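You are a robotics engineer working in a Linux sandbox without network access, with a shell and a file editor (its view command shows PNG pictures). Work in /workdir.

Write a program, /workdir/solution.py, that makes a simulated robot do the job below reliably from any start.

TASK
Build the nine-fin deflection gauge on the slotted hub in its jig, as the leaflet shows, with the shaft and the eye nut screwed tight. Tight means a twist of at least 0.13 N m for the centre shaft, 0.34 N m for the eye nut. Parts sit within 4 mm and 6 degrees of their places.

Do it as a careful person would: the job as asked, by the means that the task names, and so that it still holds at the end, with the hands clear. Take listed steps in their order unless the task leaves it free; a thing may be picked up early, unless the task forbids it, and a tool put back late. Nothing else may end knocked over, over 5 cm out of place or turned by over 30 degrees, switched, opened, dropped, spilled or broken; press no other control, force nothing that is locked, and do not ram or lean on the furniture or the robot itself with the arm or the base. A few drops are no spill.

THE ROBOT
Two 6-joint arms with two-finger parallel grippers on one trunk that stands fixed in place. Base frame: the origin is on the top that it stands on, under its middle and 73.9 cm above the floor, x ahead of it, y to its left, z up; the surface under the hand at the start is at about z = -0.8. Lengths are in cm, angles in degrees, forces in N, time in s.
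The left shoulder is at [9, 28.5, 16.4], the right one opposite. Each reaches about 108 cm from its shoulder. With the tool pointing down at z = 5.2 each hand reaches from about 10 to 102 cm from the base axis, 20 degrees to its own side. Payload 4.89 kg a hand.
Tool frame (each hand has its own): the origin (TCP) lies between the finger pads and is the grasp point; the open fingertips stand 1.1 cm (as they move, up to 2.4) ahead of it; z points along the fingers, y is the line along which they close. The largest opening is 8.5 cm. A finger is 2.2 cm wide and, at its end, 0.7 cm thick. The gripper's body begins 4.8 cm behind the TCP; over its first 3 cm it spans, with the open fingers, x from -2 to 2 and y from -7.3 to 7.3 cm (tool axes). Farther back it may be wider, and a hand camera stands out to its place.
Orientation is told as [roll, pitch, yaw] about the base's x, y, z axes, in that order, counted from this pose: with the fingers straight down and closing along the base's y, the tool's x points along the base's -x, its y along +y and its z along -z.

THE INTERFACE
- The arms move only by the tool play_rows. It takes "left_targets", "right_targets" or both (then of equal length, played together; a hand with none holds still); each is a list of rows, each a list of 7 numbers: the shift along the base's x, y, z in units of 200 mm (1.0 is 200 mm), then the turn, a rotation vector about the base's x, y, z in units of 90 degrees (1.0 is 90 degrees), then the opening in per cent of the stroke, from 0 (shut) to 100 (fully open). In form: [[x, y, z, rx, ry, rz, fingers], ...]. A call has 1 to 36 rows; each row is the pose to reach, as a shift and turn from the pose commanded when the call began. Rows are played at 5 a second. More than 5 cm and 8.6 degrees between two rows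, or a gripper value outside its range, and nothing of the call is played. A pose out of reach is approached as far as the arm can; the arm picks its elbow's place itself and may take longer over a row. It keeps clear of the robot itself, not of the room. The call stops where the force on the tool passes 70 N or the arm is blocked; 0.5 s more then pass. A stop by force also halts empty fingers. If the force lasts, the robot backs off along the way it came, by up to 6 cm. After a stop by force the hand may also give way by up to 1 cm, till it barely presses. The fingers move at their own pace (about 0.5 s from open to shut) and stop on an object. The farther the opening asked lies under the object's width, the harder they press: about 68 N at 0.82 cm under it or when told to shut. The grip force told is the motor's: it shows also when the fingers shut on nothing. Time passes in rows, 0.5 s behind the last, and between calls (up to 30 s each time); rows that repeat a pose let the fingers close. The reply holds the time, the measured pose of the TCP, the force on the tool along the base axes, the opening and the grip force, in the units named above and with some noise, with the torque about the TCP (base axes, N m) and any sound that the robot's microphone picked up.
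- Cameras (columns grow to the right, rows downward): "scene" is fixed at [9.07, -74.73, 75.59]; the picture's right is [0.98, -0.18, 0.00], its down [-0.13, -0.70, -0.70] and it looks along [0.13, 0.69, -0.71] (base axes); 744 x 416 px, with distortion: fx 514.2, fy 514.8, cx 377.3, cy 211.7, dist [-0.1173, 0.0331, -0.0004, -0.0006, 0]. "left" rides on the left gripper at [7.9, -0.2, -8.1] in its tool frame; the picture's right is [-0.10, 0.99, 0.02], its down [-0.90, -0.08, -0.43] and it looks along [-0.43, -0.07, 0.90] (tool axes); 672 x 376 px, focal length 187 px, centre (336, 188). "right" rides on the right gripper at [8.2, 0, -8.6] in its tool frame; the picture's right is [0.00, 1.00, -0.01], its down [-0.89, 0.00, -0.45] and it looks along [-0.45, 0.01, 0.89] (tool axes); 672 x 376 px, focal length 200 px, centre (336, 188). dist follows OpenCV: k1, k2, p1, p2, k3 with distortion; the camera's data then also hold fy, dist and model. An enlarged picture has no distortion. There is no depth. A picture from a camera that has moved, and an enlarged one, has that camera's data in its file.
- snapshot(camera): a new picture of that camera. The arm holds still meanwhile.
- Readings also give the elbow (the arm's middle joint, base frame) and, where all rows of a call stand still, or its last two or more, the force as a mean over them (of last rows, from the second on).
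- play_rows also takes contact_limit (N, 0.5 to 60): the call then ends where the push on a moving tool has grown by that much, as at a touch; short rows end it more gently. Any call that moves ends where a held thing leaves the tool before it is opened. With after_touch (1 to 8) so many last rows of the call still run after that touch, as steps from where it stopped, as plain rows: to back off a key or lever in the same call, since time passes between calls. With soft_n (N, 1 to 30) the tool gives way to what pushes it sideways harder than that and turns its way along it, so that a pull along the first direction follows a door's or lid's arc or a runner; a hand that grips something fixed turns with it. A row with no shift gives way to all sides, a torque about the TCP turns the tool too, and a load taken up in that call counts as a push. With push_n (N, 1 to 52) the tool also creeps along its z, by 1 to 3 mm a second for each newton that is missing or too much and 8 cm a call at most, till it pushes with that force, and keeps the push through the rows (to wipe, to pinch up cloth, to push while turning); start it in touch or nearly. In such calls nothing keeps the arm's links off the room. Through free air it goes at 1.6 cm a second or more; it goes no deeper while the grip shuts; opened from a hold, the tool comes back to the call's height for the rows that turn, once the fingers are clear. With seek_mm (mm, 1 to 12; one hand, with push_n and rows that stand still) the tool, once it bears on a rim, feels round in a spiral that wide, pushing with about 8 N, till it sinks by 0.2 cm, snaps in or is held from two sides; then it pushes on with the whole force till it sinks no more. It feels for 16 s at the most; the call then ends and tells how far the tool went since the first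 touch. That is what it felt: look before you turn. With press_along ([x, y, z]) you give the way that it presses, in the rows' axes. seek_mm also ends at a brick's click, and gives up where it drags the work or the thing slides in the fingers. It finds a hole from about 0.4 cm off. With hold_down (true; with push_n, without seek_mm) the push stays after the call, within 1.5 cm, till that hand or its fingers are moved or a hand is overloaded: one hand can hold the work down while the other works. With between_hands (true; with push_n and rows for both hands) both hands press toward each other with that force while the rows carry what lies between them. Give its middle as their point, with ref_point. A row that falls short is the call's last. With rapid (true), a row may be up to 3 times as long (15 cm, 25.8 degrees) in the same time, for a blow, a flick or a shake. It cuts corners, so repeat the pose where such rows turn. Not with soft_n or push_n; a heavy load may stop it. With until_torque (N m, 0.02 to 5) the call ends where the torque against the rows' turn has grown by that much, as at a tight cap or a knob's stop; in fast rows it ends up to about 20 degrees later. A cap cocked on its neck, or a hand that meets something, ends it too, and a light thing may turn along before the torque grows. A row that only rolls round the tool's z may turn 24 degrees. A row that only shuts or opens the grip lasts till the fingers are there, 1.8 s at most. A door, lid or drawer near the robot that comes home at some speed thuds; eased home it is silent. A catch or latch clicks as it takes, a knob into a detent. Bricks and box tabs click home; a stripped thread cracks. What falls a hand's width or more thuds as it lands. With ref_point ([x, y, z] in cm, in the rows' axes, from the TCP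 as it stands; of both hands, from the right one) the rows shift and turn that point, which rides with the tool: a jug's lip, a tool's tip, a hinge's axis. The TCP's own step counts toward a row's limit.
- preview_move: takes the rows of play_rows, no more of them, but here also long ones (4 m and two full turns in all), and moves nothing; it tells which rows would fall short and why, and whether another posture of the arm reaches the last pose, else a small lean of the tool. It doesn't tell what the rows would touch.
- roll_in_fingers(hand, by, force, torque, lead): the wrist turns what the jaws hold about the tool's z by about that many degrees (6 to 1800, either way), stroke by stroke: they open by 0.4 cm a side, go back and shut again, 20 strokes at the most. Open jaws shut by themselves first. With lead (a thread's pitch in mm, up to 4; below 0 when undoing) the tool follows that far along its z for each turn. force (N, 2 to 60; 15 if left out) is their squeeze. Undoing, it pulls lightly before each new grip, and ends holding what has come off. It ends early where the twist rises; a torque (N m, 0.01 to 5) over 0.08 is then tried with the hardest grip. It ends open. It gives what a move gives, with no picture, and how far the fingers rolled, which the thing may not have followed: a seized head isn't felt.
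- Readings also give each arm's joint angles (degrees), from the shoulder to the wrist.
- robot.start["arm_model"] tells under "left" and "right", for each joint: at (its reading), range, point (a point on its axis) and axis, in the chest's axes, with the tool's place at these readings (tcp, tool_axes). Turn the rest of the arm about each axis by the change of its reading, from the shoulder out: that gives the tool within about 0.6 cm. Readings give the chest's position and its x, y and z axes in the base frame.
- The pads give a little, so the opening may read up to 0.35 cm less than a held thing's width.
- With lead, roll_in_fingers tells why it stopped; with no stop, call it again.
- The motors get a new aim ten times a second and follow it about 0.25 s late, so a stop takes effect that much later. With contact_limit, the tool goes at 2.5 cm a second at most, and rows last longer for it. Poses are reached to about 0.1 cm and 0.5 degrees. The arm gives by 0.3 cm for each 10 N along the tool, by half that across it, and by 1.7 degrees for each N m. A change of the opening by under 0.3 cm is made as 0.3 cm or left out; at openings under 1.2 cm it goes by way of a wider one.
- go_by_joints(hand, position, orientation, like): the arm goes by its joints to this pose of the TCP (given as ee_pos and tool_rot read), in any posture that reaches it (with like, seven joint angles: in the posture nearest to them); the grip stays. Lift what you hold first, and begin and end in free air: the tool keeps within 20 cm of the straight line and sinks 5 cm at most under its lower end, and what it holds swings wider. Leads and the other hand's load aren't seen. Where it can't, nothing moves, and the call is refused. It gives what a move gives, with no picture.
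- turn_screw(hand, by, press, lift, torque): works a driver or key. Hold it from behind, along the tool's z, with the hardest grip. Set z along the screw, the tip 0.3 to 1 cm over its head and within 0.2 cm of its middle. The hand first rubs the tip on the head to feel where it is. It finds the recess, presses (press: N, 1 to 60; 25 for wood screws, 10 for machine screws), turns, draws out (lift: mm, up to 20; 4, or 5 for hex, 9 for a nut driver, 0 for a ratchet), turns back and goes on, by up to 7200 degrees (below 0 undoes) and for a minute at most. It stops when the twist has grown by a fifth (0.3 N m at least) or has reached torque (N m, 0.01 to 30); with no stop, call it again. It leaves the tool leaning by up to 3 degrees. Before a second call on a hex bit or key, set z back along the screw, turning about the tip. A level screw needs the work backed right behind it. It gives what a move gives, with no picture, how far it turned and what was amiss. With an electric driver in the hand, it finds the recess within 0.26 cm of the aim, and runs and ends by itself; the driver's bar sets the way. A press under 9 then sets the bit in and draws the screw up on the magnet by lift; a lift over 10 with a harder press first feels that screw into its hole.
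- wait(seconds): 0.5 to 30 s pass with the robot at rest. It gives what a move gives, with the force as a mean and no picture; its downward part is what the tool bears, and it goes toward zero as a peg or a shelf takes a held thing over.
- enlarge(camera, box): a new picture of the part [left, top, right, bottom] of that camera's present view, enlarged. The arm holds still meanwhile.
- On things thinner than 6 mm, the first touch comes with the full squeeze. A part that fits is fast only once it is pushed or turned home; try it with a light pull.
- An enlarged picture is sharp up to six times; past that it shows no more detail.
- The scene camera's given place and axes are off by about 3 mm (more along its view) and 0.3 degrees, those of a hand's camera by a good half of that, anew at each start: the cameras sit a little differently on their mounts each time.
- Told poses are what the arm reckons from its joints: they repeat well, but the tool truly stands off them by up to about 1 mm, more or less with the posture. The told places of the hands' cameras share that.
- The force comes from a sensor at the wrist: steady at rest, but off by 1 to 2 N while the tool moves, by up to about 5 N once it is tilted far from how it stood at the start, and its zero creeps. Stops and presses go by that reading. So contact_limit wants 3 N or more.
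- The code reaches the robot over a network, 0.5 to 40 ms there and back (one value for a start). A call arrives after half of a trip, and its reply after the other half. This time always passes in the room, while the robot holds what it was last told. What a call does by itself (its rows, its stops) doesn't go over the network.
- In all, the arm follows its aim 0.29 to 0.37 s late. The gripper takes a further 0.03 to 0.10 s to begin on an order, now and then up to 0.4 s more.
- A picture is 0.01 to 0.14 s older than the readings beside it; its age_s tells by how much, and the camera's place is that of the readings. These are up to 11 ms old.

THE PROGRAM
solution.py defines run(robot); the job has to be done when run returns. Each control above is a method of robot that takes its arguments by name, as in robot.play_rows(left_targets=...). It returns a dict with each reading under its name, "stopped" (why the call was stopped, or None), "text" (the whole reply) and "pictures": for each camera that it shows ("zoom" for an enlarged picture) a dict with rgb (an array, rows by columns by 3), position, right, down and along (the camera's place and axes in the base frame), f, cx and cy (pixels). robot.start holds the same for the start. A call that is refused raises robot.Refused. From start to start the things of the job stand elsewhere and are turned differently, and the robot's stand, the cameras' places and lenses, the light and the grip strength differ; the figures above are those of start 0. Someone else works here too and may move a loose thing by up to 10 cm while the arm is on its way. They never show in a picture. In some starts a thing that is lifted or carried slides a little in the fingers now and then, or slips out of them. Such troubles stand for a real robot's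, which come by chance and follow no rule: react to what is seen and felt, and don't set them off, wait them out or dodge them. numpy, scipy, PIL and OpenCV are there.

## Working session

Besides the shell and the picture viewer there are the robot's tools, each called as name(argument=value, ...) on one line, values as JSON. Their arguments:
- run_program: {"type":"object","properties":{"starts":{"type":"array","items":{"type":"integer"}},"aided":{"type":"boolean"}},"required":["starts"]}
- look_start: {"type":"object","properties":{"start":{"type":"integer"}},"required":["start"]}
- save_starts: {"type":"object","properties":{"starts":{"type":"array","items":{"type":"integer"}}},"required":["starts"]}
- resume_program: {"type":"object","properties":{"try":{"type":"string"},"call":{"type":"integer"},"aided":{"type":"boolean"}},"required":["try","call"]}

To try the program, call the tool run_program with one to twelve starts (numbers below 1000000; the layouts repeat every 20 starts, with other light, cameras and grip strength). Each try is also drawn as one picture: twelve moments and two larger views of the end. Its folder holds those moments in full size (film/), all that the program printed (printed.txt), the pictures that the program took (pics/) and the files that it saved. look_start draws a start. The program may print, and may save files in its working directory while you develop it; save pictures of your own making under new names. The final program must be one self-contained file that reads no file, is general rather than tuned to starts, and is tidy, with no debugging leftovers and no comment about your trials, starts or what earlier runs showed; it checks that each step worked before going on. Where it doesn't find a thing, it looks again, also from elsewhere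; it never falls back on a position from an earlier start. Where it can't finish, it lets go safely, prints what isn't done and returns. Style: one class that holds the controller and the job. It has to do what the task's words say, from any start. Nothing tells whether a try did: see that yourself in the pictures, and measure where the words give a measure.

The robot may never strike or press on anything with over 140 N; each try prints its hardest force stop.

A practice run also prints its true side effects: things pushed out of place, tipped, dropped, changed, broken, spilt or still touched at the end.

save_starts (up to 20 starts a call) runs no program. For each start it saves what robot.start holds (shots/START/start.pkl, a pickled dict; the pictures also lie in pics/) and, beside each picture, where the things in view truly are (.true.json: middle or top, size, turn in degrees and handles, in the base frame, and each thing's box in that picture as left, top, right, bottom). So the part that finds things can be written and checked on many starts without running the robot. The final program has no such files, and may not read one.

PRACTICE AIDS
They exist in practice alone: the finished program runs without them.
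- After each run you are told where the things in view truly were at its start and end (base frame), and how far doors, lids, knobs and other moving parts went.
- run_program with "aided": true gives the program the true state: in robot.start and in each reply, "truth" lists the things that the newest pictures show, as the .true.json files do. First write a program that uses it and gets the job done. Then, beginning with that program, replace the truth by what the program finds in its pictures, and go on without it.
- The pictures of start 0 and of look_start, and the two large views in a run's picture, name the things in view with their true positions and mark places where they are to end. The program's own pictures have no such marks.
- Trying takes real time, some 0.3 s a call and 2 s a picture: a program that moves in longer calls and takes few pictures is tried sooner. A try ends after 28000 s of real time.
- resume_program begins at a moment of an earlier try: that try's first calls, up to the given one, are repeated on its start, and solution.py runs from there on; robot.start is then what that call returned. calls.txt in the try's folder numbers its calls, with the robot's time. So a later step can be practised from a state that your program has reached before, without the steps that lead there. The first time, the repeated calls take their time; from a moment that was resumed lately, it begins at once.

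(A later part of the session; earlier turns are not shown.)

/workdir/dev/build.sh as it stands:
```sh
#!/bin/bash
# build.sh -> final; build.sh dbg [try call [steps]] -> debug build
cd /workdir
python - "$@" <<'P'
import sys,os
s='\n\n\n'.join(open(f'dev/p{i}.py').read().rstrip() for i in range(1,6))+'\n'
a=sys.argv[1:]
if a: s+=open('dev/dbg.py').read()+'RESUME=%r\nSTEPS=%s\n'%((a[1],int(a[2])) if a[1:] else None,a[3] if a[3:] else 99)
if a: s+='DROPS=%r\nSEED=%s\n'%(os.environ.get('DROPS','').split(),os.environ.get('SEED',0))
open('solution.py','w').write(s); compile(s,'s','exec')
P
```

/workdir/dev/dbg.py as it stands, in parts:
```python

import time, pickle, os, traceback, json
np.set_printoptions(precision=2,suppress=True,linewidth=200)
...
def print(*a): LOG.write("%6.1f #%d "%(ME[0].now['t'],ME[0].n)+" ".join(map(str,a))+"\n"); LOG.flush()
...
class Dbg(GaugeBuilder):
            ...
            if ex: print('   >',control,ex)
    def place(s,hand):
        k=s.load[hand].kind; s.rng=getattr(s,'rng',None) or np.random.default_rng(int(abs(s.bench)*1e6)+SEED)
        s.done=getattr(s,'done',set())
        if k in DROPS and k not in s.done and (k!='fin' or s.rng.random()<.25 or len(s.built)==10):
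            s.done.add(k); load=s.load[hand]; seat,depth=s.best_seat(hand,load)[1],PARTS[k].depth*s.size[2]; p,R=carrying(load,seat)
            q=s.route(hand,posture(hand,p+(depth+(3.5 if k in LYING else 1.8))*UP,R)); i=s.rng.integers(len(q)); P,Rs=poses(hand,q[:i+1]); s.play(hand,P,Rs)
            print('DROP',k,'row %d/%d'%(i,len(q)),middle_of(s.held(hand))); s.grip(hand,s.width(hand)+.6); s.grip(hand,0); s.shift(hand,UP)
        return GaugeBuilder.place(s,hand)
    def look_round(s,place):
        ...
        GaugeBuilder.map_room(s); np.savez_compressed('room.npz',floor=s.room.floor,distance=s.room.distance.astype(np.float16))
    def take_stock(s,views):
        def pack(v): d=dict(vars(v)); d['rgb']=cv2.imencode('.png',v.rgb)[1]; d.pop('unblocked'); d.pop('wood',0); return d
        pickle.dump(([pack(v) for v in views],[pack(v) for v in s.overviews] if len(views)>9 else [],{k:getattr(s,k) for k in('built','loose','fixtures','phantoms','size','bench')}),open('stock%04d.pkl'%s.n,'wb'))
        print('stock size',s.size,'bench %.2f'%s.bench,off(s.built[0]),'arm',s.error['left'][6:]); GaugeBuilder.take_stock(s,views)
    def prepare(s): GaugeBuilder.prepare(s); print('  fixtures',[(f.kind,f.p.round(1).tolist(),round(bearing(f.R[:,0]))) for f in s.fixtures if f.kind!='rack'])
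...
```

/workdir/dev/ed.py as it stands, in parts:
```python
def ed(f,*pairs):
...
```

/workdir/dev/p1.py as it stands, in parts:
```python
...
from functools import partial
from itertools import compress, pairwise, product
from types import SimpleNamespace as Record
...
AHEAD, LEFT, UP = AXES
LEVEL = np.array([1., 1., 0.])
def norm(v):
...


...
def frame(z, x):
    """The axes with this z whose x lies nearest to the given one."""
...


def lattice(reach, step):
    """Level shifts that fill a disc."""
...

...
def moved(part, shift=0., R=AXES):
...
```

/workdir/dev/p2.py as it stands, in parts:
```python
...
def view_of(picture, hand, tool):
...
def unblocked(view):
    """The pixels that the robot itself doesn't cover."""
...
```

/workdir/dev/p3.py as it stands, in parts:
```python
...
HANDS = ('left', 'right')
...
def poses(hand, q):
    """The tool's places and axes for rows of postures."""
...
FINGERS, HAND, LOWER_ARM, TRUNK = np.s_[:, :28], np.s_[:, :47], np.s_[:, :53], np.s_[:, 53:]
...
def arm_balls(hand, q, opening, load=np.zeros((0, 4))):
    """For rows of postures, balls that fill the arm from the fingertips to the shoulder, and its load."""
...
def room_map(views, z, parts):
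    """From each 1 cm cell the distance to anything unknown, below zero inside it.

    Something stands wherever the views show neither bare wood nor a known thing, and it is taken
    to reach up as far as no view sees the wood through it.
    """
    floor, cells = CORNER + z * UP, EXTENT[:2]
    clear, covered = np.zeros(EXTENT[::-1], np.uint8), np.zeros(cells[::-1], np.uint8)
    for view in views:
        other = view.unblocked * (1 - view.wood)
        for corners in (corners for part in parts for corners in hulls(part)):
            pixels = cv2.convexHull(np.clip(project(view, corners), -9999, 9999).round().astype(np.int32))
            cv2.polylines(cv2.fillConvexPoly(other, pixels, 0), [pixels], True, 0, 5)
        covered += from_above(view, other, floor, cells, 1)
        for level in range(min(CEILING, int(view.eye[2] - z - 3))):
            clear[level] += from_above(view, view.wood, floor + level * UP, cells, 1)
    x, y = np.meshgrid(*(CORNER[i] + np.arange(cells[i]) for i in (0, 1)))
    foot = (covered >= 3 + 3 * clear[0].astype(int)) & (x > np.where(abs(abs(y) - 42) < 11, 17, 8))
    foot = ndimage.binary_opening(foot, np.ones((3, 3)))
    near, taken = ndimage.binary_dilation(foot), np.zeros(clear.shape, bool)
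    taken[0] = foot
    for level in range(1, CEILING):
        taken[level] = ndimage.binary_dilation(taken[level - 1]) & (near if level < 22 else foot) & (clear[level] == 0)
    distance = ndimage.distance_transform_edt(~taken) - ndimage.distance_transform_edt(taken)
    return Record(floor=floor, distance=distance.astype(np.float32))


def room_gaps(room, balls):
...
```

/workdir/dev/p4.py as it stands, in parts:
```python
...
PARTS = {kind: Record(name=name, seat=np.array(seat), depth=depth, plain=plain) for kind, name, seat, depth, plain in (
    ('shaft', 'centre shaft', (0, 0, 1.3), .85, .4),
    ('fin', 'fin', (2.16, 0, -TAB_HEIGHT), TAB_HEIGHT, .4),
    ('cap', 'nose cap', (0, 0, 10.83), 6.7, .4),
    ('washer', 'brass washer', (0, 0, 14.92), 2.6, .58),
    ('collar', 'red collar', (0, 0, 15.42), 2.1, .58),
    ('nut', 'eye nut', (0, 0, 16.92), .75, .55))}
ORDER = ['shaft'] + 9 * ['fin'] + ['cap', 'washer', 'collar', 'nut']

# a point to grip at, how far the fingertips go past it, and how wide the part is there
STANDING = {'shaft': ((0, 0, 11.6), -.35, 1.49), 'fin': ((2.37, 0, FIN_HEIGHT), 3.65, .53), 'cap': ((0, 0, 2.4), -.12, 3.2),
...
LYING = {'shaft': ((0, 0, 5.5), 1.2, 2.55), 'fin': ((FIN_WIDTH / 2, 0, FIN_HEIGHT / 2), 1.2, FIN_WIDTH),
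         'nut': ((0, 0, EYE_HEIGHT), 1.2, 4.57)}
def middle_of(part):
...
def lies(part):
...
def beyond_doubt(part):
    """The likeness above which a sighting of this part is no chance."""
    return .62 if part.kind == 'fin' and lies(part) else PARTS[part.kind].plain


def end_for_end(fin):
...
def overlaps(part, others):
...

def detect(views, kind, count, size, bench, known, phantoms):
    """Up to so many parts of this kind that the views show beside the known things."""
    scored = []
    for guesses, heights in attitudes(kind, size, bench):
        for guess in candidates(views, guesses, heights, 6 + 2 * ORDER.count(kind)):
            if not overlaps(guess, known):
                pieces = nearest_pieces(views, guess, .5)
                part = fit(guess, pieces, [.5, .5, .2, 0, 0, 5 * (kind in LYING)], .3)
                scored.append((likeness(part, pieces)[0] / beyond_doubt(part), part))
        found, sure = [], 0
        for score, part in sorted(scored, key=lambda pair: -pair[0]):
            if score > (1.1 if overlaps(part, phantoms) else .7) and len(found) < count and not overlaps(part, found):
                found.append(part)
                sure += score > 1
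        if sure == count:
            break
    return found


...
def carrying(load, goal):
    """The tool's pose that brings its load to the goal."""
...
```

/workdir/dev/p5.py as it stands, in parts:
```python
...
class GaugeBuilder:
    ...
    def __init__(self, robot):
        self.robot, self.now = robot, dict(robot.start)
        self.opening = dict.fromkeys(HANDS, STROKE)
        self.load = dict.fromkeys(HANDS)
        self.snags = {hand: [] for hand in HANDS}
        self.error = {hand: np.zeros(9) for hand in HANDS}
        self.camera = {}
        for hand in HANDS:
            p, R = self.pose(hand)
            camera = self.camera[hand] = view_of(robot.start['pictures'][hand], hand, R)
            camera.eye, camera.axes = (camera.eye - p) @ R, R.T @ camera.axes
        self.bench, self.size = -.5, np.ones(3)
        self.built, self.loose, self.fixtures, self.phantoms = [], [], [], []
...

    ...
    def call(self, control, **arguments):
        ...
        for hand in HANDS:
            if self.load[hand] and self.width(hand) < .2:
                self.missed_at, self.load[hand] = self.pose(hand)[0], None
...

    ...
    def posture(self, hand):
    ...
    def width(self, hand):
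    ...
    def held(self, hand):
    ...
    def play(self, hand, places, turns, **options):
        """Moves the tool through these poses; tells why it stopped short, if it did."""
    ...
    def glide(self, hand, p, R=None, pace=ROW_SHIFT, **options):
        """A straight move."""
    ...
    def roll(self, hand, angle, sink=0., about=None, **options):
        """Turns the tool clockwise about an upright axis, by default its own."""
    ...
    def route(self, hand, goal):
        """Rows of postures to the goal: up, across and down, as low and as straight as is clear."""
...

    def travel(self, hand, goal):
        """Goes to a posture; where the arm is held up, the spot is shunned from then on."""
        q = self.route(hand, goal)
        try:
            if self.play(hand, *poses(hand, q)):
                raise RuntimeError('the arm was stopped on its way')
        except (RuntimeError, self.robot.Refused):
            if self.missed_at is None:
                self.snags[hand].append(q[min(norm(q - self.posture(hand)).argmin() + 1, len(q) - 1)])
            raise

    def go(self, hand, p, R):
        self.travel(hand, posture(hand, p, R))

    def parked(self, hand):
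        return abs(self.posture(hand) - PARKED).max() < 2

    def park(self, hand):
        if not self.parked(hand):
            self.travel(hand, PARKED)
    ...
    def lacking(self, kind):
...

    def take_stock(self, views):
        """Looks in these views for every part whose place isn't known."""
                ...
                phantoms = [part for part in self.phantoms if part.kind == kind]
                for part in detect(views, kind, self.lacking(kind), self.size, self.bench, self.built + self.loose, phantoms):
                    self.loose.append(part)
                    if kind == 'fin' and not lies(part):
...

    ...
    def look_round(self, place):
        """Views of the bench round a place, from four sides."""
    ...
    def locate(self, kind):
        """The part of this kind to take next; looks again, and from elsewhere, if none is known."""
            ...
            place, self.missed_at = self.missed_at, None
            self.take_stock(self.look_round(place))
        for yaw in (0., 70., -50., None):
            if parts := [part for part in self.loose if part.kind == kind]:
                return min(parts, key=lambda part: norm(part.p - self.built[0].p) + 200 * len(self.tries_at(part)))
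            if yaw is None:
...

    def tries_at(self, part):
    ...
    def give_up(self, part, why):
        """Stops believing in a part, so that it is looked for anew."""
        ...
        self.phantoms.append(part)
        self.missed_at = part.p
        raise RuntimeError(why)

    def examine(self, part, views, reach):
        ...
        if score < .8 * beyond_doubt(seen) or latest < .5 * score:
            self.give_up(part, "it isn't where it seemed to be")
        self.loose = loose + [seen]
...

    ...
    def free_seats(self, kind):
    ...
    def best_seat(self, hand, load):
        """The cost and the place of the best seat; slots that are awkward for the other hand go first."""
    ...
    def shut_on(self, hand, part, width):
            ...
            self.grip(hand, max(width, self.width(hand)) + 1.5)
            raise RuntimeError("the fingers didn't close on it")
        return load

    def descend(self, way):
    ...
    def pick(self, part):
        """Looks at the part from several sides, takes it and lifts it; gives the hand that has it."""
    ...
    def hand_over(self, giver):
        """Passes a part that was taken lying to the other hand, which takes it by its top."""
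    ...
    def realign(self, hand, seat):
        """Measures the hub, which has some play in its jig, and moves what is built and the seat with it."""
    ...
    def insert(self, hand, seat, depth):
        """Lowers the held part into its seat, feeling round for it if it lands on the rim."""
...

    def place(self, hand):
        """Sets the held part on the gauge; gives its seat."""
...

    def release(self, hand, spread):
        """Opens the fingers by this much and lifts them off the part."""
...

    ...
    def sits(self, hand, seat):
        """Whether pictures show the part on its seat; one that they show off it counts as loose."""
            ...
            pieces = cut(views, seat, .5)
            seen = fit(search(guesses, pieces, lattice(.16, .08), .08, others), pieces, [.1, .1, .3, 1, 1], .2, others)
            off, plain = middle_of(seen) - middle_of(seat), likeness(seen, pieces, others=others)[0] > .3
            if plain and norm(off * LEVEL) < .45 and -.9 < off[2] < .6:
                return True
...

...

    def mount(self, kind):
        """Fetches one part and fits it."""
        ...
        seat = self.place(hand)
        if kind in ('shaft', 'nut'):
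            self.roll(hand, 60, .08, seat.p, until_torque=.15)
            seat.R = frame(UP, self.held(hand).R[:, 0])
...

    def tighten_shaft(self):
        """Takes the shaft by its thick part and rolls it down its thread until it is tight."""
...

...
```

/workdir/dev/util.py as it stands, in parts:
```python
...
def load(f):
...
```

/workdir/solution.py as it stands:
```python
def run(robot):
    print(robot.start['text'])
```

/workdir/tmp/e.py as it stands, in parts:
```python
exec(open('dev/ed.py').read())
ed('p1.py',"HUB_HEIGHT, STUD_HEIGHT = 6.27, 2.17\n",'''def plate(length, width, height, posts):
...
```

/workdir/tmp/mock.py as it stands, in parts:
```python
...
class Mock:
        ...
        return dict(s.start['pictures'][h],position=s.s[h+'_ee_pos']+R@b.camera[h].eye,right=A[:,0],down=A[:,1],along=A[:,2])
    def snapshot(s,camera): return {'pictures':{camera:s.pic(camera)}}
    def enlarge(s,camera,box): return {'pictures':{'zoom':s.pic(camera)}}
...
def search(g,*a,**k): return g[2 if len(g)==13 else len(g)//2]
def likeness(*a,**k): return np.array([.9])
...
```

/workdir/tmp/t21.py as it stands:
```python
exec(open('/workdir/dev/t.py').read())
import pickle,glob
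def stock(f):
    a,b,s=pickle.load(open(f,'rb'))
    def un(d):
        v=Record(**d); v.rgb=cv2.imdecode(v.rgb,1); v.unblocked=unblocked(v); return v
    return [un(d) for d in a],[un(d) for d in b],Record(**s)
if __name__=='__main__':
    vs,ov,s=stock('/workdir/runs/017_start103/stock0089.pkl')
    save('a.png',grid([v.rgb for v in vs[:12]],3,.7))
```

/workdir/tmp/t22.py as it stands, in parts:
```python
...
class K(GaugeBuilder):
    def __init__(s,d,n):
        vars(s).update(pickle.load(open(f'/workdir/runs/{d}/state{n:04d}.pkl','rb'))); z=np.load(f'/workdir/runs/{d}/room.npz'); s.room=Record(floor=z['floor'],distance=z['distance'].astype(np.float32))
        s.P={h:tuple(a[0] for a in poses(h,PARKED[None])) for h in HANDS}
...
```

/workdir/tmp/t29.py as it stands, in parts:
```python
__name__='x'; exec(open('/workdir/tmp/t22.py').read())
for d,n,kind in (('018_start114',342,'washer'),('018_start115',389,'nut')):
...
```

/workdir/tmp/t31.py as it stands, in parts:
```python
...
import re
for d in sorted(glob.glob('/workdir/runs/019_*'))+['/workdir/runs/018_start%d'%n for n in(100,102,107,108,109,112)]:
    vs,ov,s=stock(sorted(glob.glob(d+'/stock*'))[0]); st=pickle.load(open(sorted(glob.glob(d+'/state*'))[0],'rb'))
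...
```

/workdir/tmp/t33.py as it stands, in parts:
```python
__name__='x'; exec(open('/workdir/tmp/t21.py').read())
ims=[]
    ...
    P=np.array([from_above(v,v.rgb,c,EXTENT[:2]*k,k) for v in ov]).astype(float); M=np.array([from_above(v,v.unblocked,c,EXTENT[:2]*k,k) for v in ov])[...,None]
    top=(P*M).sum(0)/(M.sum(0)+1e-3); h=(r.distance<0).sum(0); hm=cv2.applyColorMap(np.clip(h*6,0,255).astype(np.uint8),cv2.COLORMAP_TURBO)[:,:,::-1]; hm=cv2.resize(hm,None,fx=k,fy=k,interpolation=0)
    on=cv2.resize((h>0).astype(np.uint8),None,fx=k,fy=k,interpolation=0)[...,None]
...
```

```bash
cd /workdir && export OMP_NUM_THREADS=1 && cat > tmp/rv.py <<'P'
__name__='x'; exec(open('/workdir/tmp/t21.py').read()); exec(open('/workdir/tmp/t22.py').read().split('\n',1)[1])
import re,json
def pic(d,call,k):
    d='/workdir/runs/'+d; calls=[int(l.split()[0]) for l in open(d+'/calls.txt') if 'enlarge' in l or 'snapshot' in l]
    files=sorted((f for f in glob.glob(d+'/pics/*.json') if '/000_' not in f),key=lambda f:int(os.path.basename(f).split('_')[0]))
    f=files[calls.index(call)]; q=json.load(open(f)); q['rgb']=cv2.imread(f[:-4]+'png')[:,:,::-1].copy()
    v=view_of(q,'left',AXES); v.unblocked=unblocked(v); return v
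def states(d): return sorted(int(f[-8:-4]) for f in glob.glob(f'/workdir/runs/{d}/state*.pkl'))
P
cat > tmp/t34.py <<'P'
exec(open('/workdir/tmp/rv.py').read())
from collections import defaultdict
S=defaultdict(list)
for d in sorted(os.path.basename(x) for x in glob.glob('/workdir/runs/019_*')):
    ns=states(d)
    for i in (1,3,6,9,10,11,12,13):
        k=K(d,ns[i]); kind=ORDER[len(k.built)-1]; v=pic(d,ns[i],k)
        for seat in k.free_seats(kind)[:3 if kind=='fin' else 1]:
            pc=cut([v],seat,.5); o=k.built
            seen=fit(search([moved(seat,z*UP) for z in np.arange(-.4,2.1,.2)],pc,lattice(.16,.08),.08,o),pc,[.1,.1,.3,1,1],.2,o)
            S[kind].append((round(likeness(seen,pc,others=o)[0],2),round((seen.p-seat.p)[2],1)))
for k in S: print(k,[(float(a),float(b)) for a,b in sorted(S[k])[::-1][:10]])
P
python tmp/t34.py
```

```text
fin [(0.35, 1.0), (0.2, 2.0), (0.18, 1.8), (0.18, 1.5), (0.18, -0.4), (0.16, 2.0), (0.16, 2.0), (0.15, 2.0), (0.14, 2.0), (0.14, 1.8)]
cap [(0.13, 1.3), (0.13, 0.4), (0.12, 1.7), (0.1, 1.3), (0.09, 2.0), (0.08, 1.2), (0.07, 0.3), (0.06, 1.6), (0.05, 1.9), (0.0, -0.4)]
washer [(0.38, -0.4), (0.36, -0.4), (0.36, -0.5), (0.32, -0.4), (0.32, -0.4), (0.3, 0.6), (0.28, -0.5), (0.25, 0.4), (0.25, -0.2), (0.24, -0.5)]
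collar [(0.26, -0.2), (0.26, -0.4), (0.25, -0.2), (0.23, -0.0), (0.23, -0.4), (0.22, 0.2), (0.21, -0.3), (0.2, 0.1), (0.2, -0.0), (0.19, 0.9)]
nut [(0.2, -0.5), (0.14, 0.0), (0.11, 0.2), (0.08, 1.7), (0.08, 0.4), (0.07, -0.4), (0.06, -0.3), (0.05, 0.2), (0.05, -0.4), (0.03, 1.4)]
```

```bash
cd /workdir && export OMP_NUM_THREADS=1 && python - <<'P'
exec(open('dev/ed.py').read())
ed('p1.py',"import compress, pairwise, product","import compress, groupby, pairwise, product")
ed('p3.py',"    to reach up as far as no view sees the wood through it.\n","    to reach up as far as no view sees the wood through it.  Beyond the bench it counts as a wall.\n",
"    distance = ndimage.distance_transform_edt(~taken)","""    if len(wood := np.argwhere(ndimage.binary_opening(clear[0] > covered, np.ones((7, 7))))):
        bench = cv2.fillConvexPoly(np.zeros_like(covered), cv2.convexHull(wood[:, ::-1].astype(np.int32)), 1)
        taken |= foot & (bench == 0)
    distance = ndimage.distance_transform_edt(~taken)""")
ed('p4.py',"    return .62 if part.kind == 'fin' and lies(part) else PARTS[part.kind].plain",
"    return PARTS[part.kind].plain + lies(part) * {'fin': .28, 'shaft': .12}.get(part.kind, 0)",
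"def detect(views, kind, count, size, bench, known, phantoms):","def detect(views, kind, count, size, bench, known, phantoms, least):",
'''beside the known things."""
    scored''','''beside the known things.

    least is the share of a likeness beyond doubt that will do, except where a sighting proved false.
    """
    scored''',
"if score > (1.1 if overlaps(part, phantoms) else .7)","if score > (1.05 if overlaps(part, phantoms) else least)")
ed('p5.py',
"            if self.load[hand] and self.width(hand) < .2:","            if self.load[hand] and self.width(hand) < .55 * self.gripped[hand]:",
"        self.load = dict.fromkeys(HANDS)\n","        self.load, self.gripped = dict.fromkeys(HANDS), dict.fromkeys(HANDS)\n",
"""            raise RuntimeError("the fingers didn't close on it")
""","""            raise RuntimeError("the fingers didn't close on it")
        self.gripped[hand] = self.width(hand)
""",
("    def travel(self","    def go(self"),'''    def travel(self, hand, goal):
        """Goes to a posture, feeling its way where the room isn't known to be clear.

        Where the arm is held up, it backs off, and the spot is shunned from then on.
        """
        q, load = self.route(hand, goal), self.load[hand]
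        doubtful = ndimage.binary_dilation(room_gaps(self.room, arm_balls(hand, q, self.width(hand))[0][HAND]).min(1) < 0)
        try:
            for slowly, rows in groupby(range(len(q)), doubtful.item):
                if self.play(hand, *poses(hand, q[list(rows)]), **({'contact_limit': 12} if slowly else {})):
                    raise RuntimeError('the arm was stopped on its way')
        except (RuntimeError, self.robot.Refused):
            if self.load[hand] is load:
                row = norm(q - self.posture(hand)).argmin()
                self.snags[hand].append(q[min(row + 1, len(q) - 1)])
                self.glide(hand, *(path[max(row - 1, 0)] for path in poses(hand, q)), pace=1)
            raise

''',
"    def take_stock(self, views):","    def take_stock(self, views, least=.7):",
"""                for part in detect(views, kind, self.lacking(kind), self.size, self.bench, self.built + self.loose, phantoms):""",
"""                for part in detect(views, kind, self.lacking(kind), self.size, self.bench,
                                   self.built + self.loose, phantoms, least):""",
"            self.take_stock(self.look_round(place))","            self.take_stock(self.look_round(place), .92)",
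"key=lambda part: norm(part.p - self.built[0].p) + 200 * len(self.tries_at(part)))",
"key=lambda part: (lies(part), len(self.tries_at(part)), norm(part.p - self.built[0].p)))",
"        self.missed_at = part.p\n        raise RuntimeError(why)","        raise RuntimeError(why)",
"""            self.give_up(part, "it isn't where it seemed to be")""","""            self.missed_at = part.p
            self.give_up(part, "it isn't where it seemed to be")""",
("    def place(self","    def release(self"),'''    def place(self, hand, seat):
        """Sets the held part on the gauge and starts it on its thread, if it has one; gives its true seat."""
        p, R = carrying(self.load[hand], seat)
        depth = PARTS[seat.kind].depth * self.size[2]
        self.go(hand, p + (depth + (3.5 if seat.kind in LYING else 1.8)) * UP, R)
        if seat.kind != 'cap':
            seat = self.realign(hand, seat)
        self.insert(hand, seat, depth)
        if seat.kind in THREADED:
            self.roll(hand, 60, .08, seat.p, until_torque=.15)
            seat.R = frame(UP, self.held(hand).R[:, 0])
        return seat

''',
"pieces, [.1, .1, .3, 1, 1], .2, others)\n            off, plain","pieces, [.1, .1, .3, 1, 1, 3], .2, others)\n            off, plain",
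"others=others)[0] > .3\n            if plain","others=others)[0] > .42\n            if plain",
("    def mount(self","    def tighten_shaft"),'''    def fetch(self, kind):
        """Gets one part into a hand that holds it by its top; gives that hand."""
        hand = self.pick(self.locate(kind))
        if not lies(self.origin):
            return hand
        if kind == 'fin' and self.load[hand].R[:, 2] @ (-.3, 0, 1) < 0:
            self.load[hand], self.origin = end_for_end(self.load[hand]), end_for_end(self.origin)
        return self.hand_over(hand)

    def mount(self, kind):
        """Fetches one part and fits it; one that slips out over its seat may have fallen into it."""
        hand = self.fetch(kind)
        seat = self.best_seat(hand, self.load[hand])[1]
        try:
            seat = self.place(hand, seat)
        except RuntimeError:
            if self.load[hand] or norm((self.missed_at - middle_of(seat)) * LEVEL) > 4:
                raise
        self.missed_at = seat.p
        self.release(hand, .75 if kind == 'fin' else 1.6)
        if not self.sits(hand, seat):
            raise RuntimeError("it isn't on its seat")
        self.built.append(seat)
        self.phantoms, self.missed_at = [], None

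''',
"                if kind in ('shaft', 'nut'):\n                    self.persevere","                if kind in THREADED:\n                    self.persevere")
ed('p4.py',"['cap', 'washer', 'collar', 'nut']\n","['cap', 'washer', 'collar', 'nut']\nTHREADED = ('shaft', 'nut')\n")
ed('dbg.py',"def place(s,hand):","def place(s,hand,seat):","seat,depth=s.best_seat(hand,load)[1],PARTS","depth=PARTS","GaugeBuilder.place(s,hand)","GaugeBuilder.place(s,hand,seat)",
"def take_stock(s,views):","def take_stock(s,views,*a):","GaugeBuilder.take_stock(s,views)","GaugeBuilder.take_stock(s,views,*a)",
"        s.n+=1\n","        s.n+=1\n        if a.get('contact_limit')==12 and len(a.get('left_targets') or a['right_targets'])>0 and sys._getframe(2).f_code.co_name=='travel': print('  slowly',len(a.get('left_targets') or a['right_targets']))\n","import time,","import sys, time,")
P
python tmp/mock.py 100 | tail -2; sed -i 's/h\*6,0,255/h*5,0,255/' tmp/t33.py; python tmp/t33.py 020_start120 020_start127 020_start126 019_start113 019_start115 019_start105 018_start109 019_start117 && python -c "
import cv2; i=cv2.imread('tmp/a.png'); cv2.imwrite('tmp/a.png',cv2.resize(i,None,fx=.65,fy=.65,interpolation=3))"
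```

```text
Stopped: the eye nut failed 10 times. Not fitted: 1 eye nut
100 sim 3010 1746 103 cpu 9
```

View /workdir/tmp/a.png

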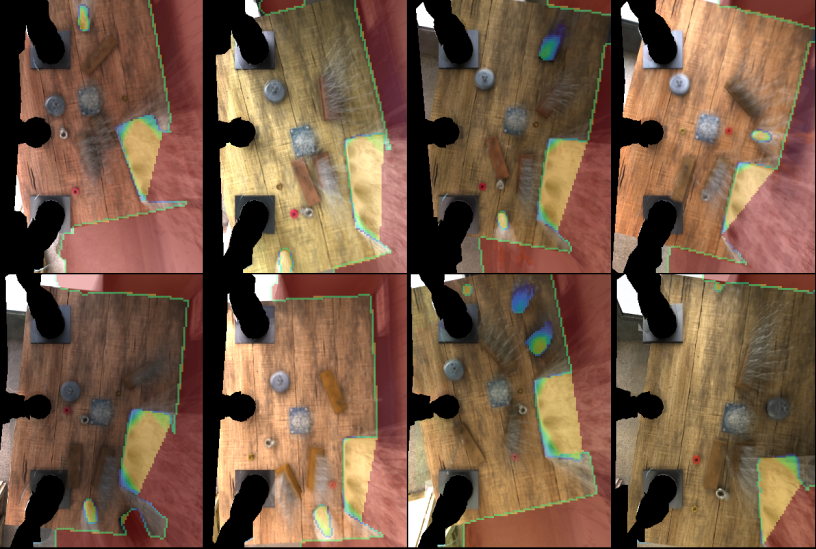

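```bash
cd /workdir && DROPS="cap washer collar nut" dev/build.sh dbg
```

```text
(no output)
```

run_program(starts=[120,121,123,129,130,132,135,137], aided=true)

```text
start 120: the program ran to its end; ended at 999 s after 538 calls; force stops 0; side effects: gm nose was dropped, not set down; picture: runs/022_start120/film.png
truly, at the start (base frame, cm): gauge fin middle [28.7, -17.6, 6.9], turned 21.0 degrees; gauge fin middle [27.4, -14.0, 6.9], turned 21.0 degrees; gauge fin middle [26.0, -10.4, 6.9], turned 21.0 degrees; gauge fin middle [24.7, -6.8, 6.9], turned 21.0 degrees; gauge fin middle [23.3, -3.3, 6.9], turned 21.0 degrees; gauge fin middle [28.7, 4.7, 6.9], turned -153.0 degrees; gauge fin middle [30.4, 1.2, 6.9], turned -153.0 degrees; gauge fin middle [32.2, -2.2, 6.9], turned -153.0 degrees; gauge fin middle [33.9, -5.6, 6.9], turned -153.0 degrees; nose cap middle [8.5, 13.3, 1.2], turned 93.0 degrees; brass washer middle [43.6, 17.1, -0.5], turned 125.0 degrees; red collar middle [18.5, -30.0, -0.3], turned 41.0 degrees; centre shaft middle [25.2, 33.0, 8.5], turned 136.0 degrees; eye nut middle [12.5, -0.6, 0.2], turned 14.0 degrees; alcohol spray trigger middle [55.9, 31.4, 17.1], turned to -0.0 degrees (shut 0.0, open 20.0); alcohol spray middle [54.2, 33.8, 10.4], turned 124.0 degrees
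truly, at the end (base frame, cm): gauge fin middle [21.9, 18.0, 10.5], turned 148.0 degrees; gauge fin middle [21.3, 15.0, 10.5], turned -172.0 degrees; gauge fin middle [22.7, 12.5, 10.5], turned -132.0 degrees; gauge fin middle [25.4, 11.5, 10.5], turned -91.0 degrees; gauge fin middle [29.7, 14.9, 10.5], turned -12.0 degrees; gauge fin middle [27.1, 19.7, 10.5], turned 68.0 degrees; gauge fin middle [29.3, 17.7, 10.5], turned 28.0 degrees; gauge fin middle [24.2, 19.8, 10.5], turned 108.0 degrees; gauge fin middle [28.2, 12.4, 10.5], turned -52.0 degrees; nose cap middle [6.0, 10.3, 1.2], turned 115.0 degrees; brass washer middle [43.6, 17.1, -0.5], turned 125.0 degrees; red collar middle [18.5, -30.0, -0.3], turned 41.0 degrees; centre shaft middle [25.5, 15.7, 14.3], turned -91.0 degrees; eye nut middle [12.5, -0.6, 0.2], turned 14.0 degrees
truly, parts that move: alcohol spray trigger turns from 0 (shut) to 20 (open) degrees: -0 at the start, -0 to -0 on the way, -0 at the end

start 121: the program ran to its end; ended at 927 s after 556 calls; force stops 0; side effects: none; picture: runs/022_start121/film.png
truly, at the start (base frame, cm): gauge fin middle [32.1, -16.8, 7.4], turned -155.0 degrees; gauge fin middle [33.7, -20.3, 7.4], turned -155.0 degrees; gauge fin middle [35.3, -23.7, 7.4], turned -155.0 degrees; gauge fin middle [37.0, -27.2, 7.4], turned -155.0 degrees; gauge fin middle [38.6, -30.7, 7.4], turned -155.0 degrees; gauge fin middle [45.0, -11.2, 7.4], turned -164.0 degrees; gauge fin middle [46.1, -14.9, 7.4], turned -164.0 degrees; gauge fin middle [47.1, -18.6, 7.4], turned -164.0 degrees; gauge fin middle [48.1, -22.3, 7.4], turned -164.0 degrees; nose cap middle [20.5, 16.4, 1.8], turned 119.0 degrees; brass washer middle [25.4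, -9.6, 0.1], turned -143.0 degrees; red collar middle [18.4, -24.5, 0.3], turned 39.0 degrees; centre shaft middle [51.0, 31.5, 8.9], turned 86.0 degrees; eye nut middle [32.8, -40.3, 0.8], turned -31.0 degrees; parts board middle [52.5, 24.8, 1.1], turned -67.0 degrees; leaflet middle [66.3, -18.4, 12.1], turned -78.0 degrees
truly, at the end (base frame, cm):

start 123: the program ran to its end; ended at 1219 s after 871 calls; force stops 0; side effects: none; picture: runs/022_start123/film.png
truly, at the start (base frame, cm): gauge fin middle [55.8, 32.0, 7.7], turned 137.0 degrees; gauge fin middle [52.8, 28.9, 7.7], turned 137.0 degrees; gauge fin middle [49.9, 25.7, 7.7], turned 137.0 degrees; gauge fin middle [47.0, 22.6, 7.7], turned 137.0 degrees; gauge fin middle [44.1, 19.4, 7.7], turned 137.0 degrees; gauge fin middle [49.3, -16.2, 7.7], turned -176.0 degrees; gauge fin middle [49.6, -20.4, 7.7], turned -176.0 degrees; gauge fin middle [50.0, -24.7, 7.7], turned -176.0 degrees; gauge fin middle [50.3, -29.0, 7.7], turned -176.0 degrees; nose cap middle [30.7, 23.0, 1.8], turned 46.0 degrees; brass washer middle [52.0, -40.6, 0.0], turned -122.0 degrees; red collar middle [22.3, -37.2, 0.2], turned 75.0 degrees; centre shaft middle [35.0, -20.3, 9.4], turned -26.0 degrees; eye nut middle [33.1, -11.5, 0.8], turned 177.0 degrees; fin holder middle [51.0, 24.7, 1.1], turned -133.0 degrees; oil can middle [67.6, 51.8, 9.8], turned -104.0 degrees
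truly, at the end (base frame, cm): gauge fin middle [36.0, -3.1, 11.4], turned -178.0 degrees; gauge fin middle [37.0, -0.1, 11.4], turned 143.0 degrees; gauge fin middle [39.7, 1.6, 11.4], turned 102.0 degrees; gauge fin middle [42.9, 1.2, 11.4], turned 62.0 degrees; gauge fin middle [45.1, -1.1, 11.4], turned 22.0 degrees; gauge fin middle [43.2, -7.0, 11.4], turned -57.0 degrees; gauge fin middle [45.2, -4.4, 11.4], turned -18.0 degrees; gauge fin middle [39.7, -7.6, 11.4], turned -98.0 degrees; gauge fin middle [30.5, -5.5, 0.5], turned 47.0 degrees; nose cap middle [30.7, 23.0, 1.8], turned 46.0 degrees; brass washer middle [52.0, -40.6, 0.0], turned -122.0 degrees; red collar middle [22.3, -37.2, 0.2], turned 75.0 degrees; centre shaft middle [40.7, -3.0, 15.3], turned -6.0 degrees; eye nut middle [30.7, -12.2, 0.8], turned 170.0 degrees

start 129: the program ran to its end; ended at 1084 s after 598 calls; force stops 1, the hardest at 71 N; side effects: none; picture: runs/022_start129/film.png
truly, at the start (base frame, cm): gauge fin middle [20.2, 31.3, 6.6], turned -137.0 degrees; gauge fin middle [22.8, 28.6, 6.6], turned -137.0 degrees; gauge fin middle [25.4, 25.8, 6.6], turned -137.0 degrees; gauge fin middle [28.0, 23.0, 6.6], turned -137.0 degrees; gauge fin middle [30.6, 20.2, 6.6], turned -137.0 degrees; gauge fin middle [33.3, -6.5, 6.6], turned 171.0 degrees; gauge fin middle [32.7, -10.3, 6.6], turned 171.0 degrees; gauge fin middle [32.1, -14.0, 6.6], turned 171.0 degrees; gauge fin middle [31.6, -17.8, 6.6], turned 171.0 degrees; nose cap middle [3.9, 18.0, 1.0], turned 116.0 degrees; brass washer middle [37.3, 7.8, -0.7], turned 113.0 degrees; red collar middle [34.4, -25.9, -0.5], turned 30.0 degrees; centre shaft middle [7.1, -12.2, 8.2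], turned 64.0 degrees; eye nut middle [38.2, -1.4, -0.1], turned 32.0 degrees; bar code scanner middle [45.7, 31.0, 7.3], turned -141.0 degrees; oil can middle [34.1, 51.6, 7.8], turned 12.0 degrees
truly, at the end (base frame, cm): gauge fin middle [22.2, 5.6, 10.1], turned -168.0 degrees; gauge fin middle [22.5, 8.5, 10.1], turned 152.0 degrees; gauge fin middle [24.7, 10.4, 10.1], turned 112.0 degrees; gauge fin middle [30.4, 6.1, 10.1], turned -7.0 degrees; gauge fin middle [27.5, 10.6, 10.1], turned 72.0 degrees; gauge fin middle [29.8, 8.9, 10.1], turned 33.0 degrees; gauge fin middle [29.1, 3.5, 10.1], turned -48.0 degrees; gauge fin middle [26.4, 2.4, 10.1], turned -88.0 degrees; gauge fin middle [18.0, -15.5, 1.3], turned -12.0 degrees; nose cap middle [3.9, 18.0, 1.0], turned 116.0 degrees; brass washer middle [37.3, 7.8, -0.7], turned 113.0 degrees; red collar middle [34.4, -25.9, -0.5], turned 30.0 degrees; centre shaft middle [26.2, 6.6, 13.8], turned -143.0 degrees; eye nut middle [38.2, -1.4, -0.1], turned 32.0 degrees

start 130: the program ran to its end; ended at 1315 s after 641 calls; force stops 0; side effects: none; picture: runs/022_start130/film.png
truly, at the start (base frame, cm): gauge fin middle [45.3, 32.7, 6.9], turned 168.0 degrees; gauge fin middle [44.4, 28.6, 6.9], turned 168.0 degrees; gauge fin middle [43.6, 24.5, 6.9], turned 168.0 degrees; gauge fin middle [42.7, 20.4, 6.9], turned 168.0 degrees; gauge fin middle [41.8, 16.3, 6.9], turned 168.0 degrees; gauge fin middle [47.0, -14.2, 6.9], turned -175.0 degrees; gauge fin middle [47.4, -18.4, 6.9], turned -175.0 degrees; gauge fin middle [47.7, -22.6, 6.9], turned -175.0 degrees; gauge fin middle [48.1, -26.7, 6.9], turned -175.0 degrees; nose cap middle [20.2, 16.0, 1.1], turned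 -53.0 degrees; brass washer middle [53.1, -2.5, -0.7], turned 158.0 degrees; red collar middle [58.6, -8.5, -0.5], turned -170.0 degrees; centre shaft middle [27.6, -27.1, 8.5], turned -5.0 degrees; eye nut middle [25.9, -15.2, 0.1], turned -32.0 degrees; fin holder middle [49.0, -20.3, 0.4], turned -85.0 degrees; fin holder middle [44.9, 24.2, 0.4], turned -102.0 degrees
truly, at the end (base frame, cm): gauge fin middle [36.0, -4.0, 10.5], turned -170.0 degrees; gauge fin middle [36.5, -0.9, 10.5], turned 150.0 degrees; gauge fin middle [38.9, 1.2, 10.5], turned 110.0 degrees; gauge fin middle [42.1, 1.2, 10.5], turned 70.0 degrees; gauge fin middle [44.6, -0.9, 10.5], turned 29.0 degrees; gauge fin middle [43.5, -6.8, 10.5], turned -50.0 degrees; gauge fin middle [45.1, -4.0, 10.5], turned -10.0 degrees; gauge fin middle [40.5, -7.9, 10.5], turned -91.0 degrees; gauge fin middle [37.5, -6.8, 10.5], turned -130.0 degrees; nose cap middle [40.5, -3.2, 18.0], turned -65.0 degrees; brass washer middle [40.5, -3.3, 20.2], turned -175.0 degrees; red collar middle [40.5, -3.2, 20.9], turned 149.0 degrees; centre shaft middle [40.5, -3.2, 14.3], turned 154.0 degrees; eye nut middle [40.5, -3.2, 24.3], turned -138.0 degrees

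start 132: the program ran to its end; ended at 946 s after 542 calls; force stops 0; side effects: gm nose on the floor; picture: runs/022_start132/film.png
truly, at the start (base frame, cm): gauge fin middle [28.9, 24.4, 6.8], turned 179.0 degrees; gauge fin middle [28.9, 20.6, 6.8], turned 179.0 degrees; gauge fin middle [28.8, 16.8, 6.8], turned 179.0 degrees; gauge fin middle [28.7, 13.0, 6.8], turned 179.0 degrees; gauge fin middle [28.6, 9.1, 6.8], turned 179.0 degrees; gauge fin middle [39.9, -24.1, 6.8], turned 174.0 degrees; gauge fin middle [39.5, -27.9, 6.8], turned 174.0 degrees; gauge fin middle [39.0, -31.7, 6.8], turned 174.0 degrees; gauge fin middle [38.6, -35.5, 6.8], turned 174.0 degrees; nose cap middle [13.0, 7.7, 1.4], turned 167.0 degrees; red collar middle [39.6, -2.4, 0.0], turned -92.0 degrees; centre shaft middle [16.2, -14.2, 8.3], turned -78.0 degrees; eye nut middle [1.3, -24.5, 0.9], turned -147.0 degrees; leaflet middle [57.1, -34.0, 12.4], turned -94.0 degrees; fin holder middle [40.5, -30.0, 0.8], turned -96.0 degrees; fin holder middle [30.1, 16.7, 0.8], turned -91.0 degrees
truly, at the end (base frame, cm): gauge fin middle [26.7, -3.5, 10.1], turned 138.0 degrees; gauge fin middle [29.2, -2.2, 10.1], turned 98.0 degrees; gauge fin middle [33.7, -7.9, 10.1], turned -24.0 degrees; gauge fin middle [33.8, -5.0, 10.1], turned 18.0 degrees; gauge fin middle [32.0, -2.8, 10.1], turned 58.0 degrees; gauge fin middle [31.8, -10.1, 10.1], turned -62.0 degrees; gauge fin middle [28.9, -10.5, 10.1], turned -102.0 degrees; gauge fin middle [26.6, -8.9, 10.1], turned -142.0 degrees; gauge fin middle [25.7, -6.2, 10.1], turned 178.0 degrees; nose cap middle [59.0, -208.9, -65.2], turned 122.0 degrees; brass washer middle [31.1, -18.4, -0.2],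 turned 175.0 degrees; red collar middle [39.6, -2.4, 0.0], turned -92.0 degrees; centre shaft middle [29.8, -6.3, 13.6], turned 25.0 degrees; eye nut middle [1.3, -24.5, 0.9], turned -147.0 degrees

start 135: the program ran to its end; ended at 1325 s after 651 calls; force stops 0; side effects: gm collar was dropped, not set down; picture: runs/022_start135/film.png
truly, at the start (base frame, cm): gauge fin middle [32.2, -38.7, 6.4], turned -13.0 degrees; gauge fin middle [33.1, -35.0, 6.4], turned -13.0 degrees; gauge fin middle [34.0, -31.3, 6.4], turned -13.0 degrees; gauge fin middle [34.8, -27.5, 6.4], turned -13.0 degrees; gauge fin middle [35.7, -23.8, 6.4], turned -13.0 degrees; gauge fin middle [46.9, 11.7, 6.4], turned -56.0 degrees; gauge fin middle [50.0, 13.8, 6.4], turned -56.0 degrees; gauge fin middle [53.2, 15.9, 6.4], turned -56.0 degrees; gauge fin middle [56.4, 18.0, 6.4], turned -56.0 degrees; nose cap middle [16.2, 7.4, 1.1], turned -172.0 degrees; brass washer middle [40.2, 6.8, -0.4], turned 173.0 degrees; red collar middle [14.3, -1.9, -0.3], turned 31.0 degrees; centre shaft middle [15.9, -22.1, 7.9], turned 97.0 degrees; eye nut middle [23.0, -6.4, 0.2], turned 58.0 degrees; alcohol spray trigger middle [27.1, -54.9, 16.8], turned to -0.0 degrees (shut 0.0, open 20.0); leaflet middle [53.5, -22.7, 13.2], turned -100.0 degrees
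truly, at the end (base frame, cm): gauge fin middle [27.5, -5.1, 9.7], turned -148.0 degrees; gauge fin middle [29.8, -6.9, 9.7], turned -108.0 degrees; gauge fin middle [31.0, 1.4, 9.7], turned 92.0 degrees; gauge fin middle [26.9, -2.3, 9.7], turned 172.0 degrees; gauge fin middle [28.3, 0.3, 9.7], turned 132.0 degrees; gauge fin middle [33.7, 0.5, 9.7], turned 52.0 degrees; gauge fin middle [35.2, -1.9, 9.7], turned 12.0 degrees; gauge fin middle [32.7, -6.8, 9.7], turned -68.0 degrees; gauge fin middle [34.8, -4.8, 9.7], turned -28.0 degrees; nose cap middle [31.1, -2.9, 16.5], turned -156.0 degrees; brass washer middle [31.1, -2.8, 18.6], turned -177.0 degrees; red collar middle [31.1, -2.8, 19.2], turned 43.0 degrees; centre shaft middle [31.1, -2.9, 13.2], turned -92.0 degrees; eye nut middle [31.1, -2.9, 22.3], turned 165.0 degrees
truly, parts that move: alcohol spray trigger turns from 0 (shut) to 20 (open) degrees: -0 at the start, -0 to -0 on the way, -0 at the end

start 137: the program ran to its end; ended at 1409 s after 697 calls; force stops 0; side effects: none; picture: runs/022_start137/film.png
truly, at the start (base frame, cm): gauge fin middle [50.4, 27.8, 8.3], turned 164.0 degrees; gauge fin middle [49.2, 23.7, 8.3], turned 164.0 degrees; gauge fin middle [48.0, 19.6, 8.3], turned 164.0 degrees; gauge fin middle [46.9, 15.6, 8.3], turned 164.0 degrees; gauge fin middle [45.7, 11.5, 8.3], turned 164.0 degrees; gauge fin middle [46.5, -19.2, 8.3], turned 171.0 degrees; gauge fin middle [45.8, -23.4, 8.3], turned 171.0 degrees; gauge fin middle [45.1, -27.6, 8.3], turned 171.0 degrees; gauge fin middle [44.4, -31.8, 8.3], turned 171.0 degrees; nose cap middle [63.6, -1.3, 1.4], turned -83.0 degrees; brass washer middle [22.2, -52.3, -0.7], turned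 -57.0 degrees; red collar middle [23.0, -27.1, -0.4], turned -82.0 degrees; centre shaft middle [36.3, -20.9, 10.2], turned 165.0 degrees; eye nut middle [35.6, -44.1, 0.1], turned -108.0 degrees; leaflet middle [64.9, -47.8, 14.9], turned -86.0 degrees; fin holder middle [46.9, -25.7, 0.6], turned -99.0 degrees
truly, at the end (base frame, cm): gauge fin middle [37.3, -5.5, 12.6], turned 170.0 degrees; gauge fin middle [38.9, -2.7, 12.6], turned 130.0 degrees; gauge fin middle [41.9, -1.6, 12.6], turned 90.0 degrees; gauge fin middle [45.0, -2.7, 12.6], turned 50.0 degrees; gauge fin middle [46.6, -5.5, 12.6], turned 10.0 degrees; gauge fin middle [46.0, -8.7, 12.6], turned -30.0 degrees; gauge fin middle [43.6, -10.7, 12.6], turned -70.0 degrees; gauge fin middle [40.3, -10.7, 12.6], turned -110.0 degrees; gauge fin middle [37.8, -8.7, 12.6], turned -150.0 degrees; nose cap middle [42.0, -6.3, 21.4], turned -66.0 degrees; brass washer middle [41.9, -6.3, 24.1], turned 21.0 degrees; red collar middle [41.9, -6.3, 24.9], turned -36.0 degrees; centre shaft middle [41.9, -6.3, 17.1], turned -138.0 degrees; eye nut middle [41.9, -6.3, 28.9], turned -20.0 degrees
```

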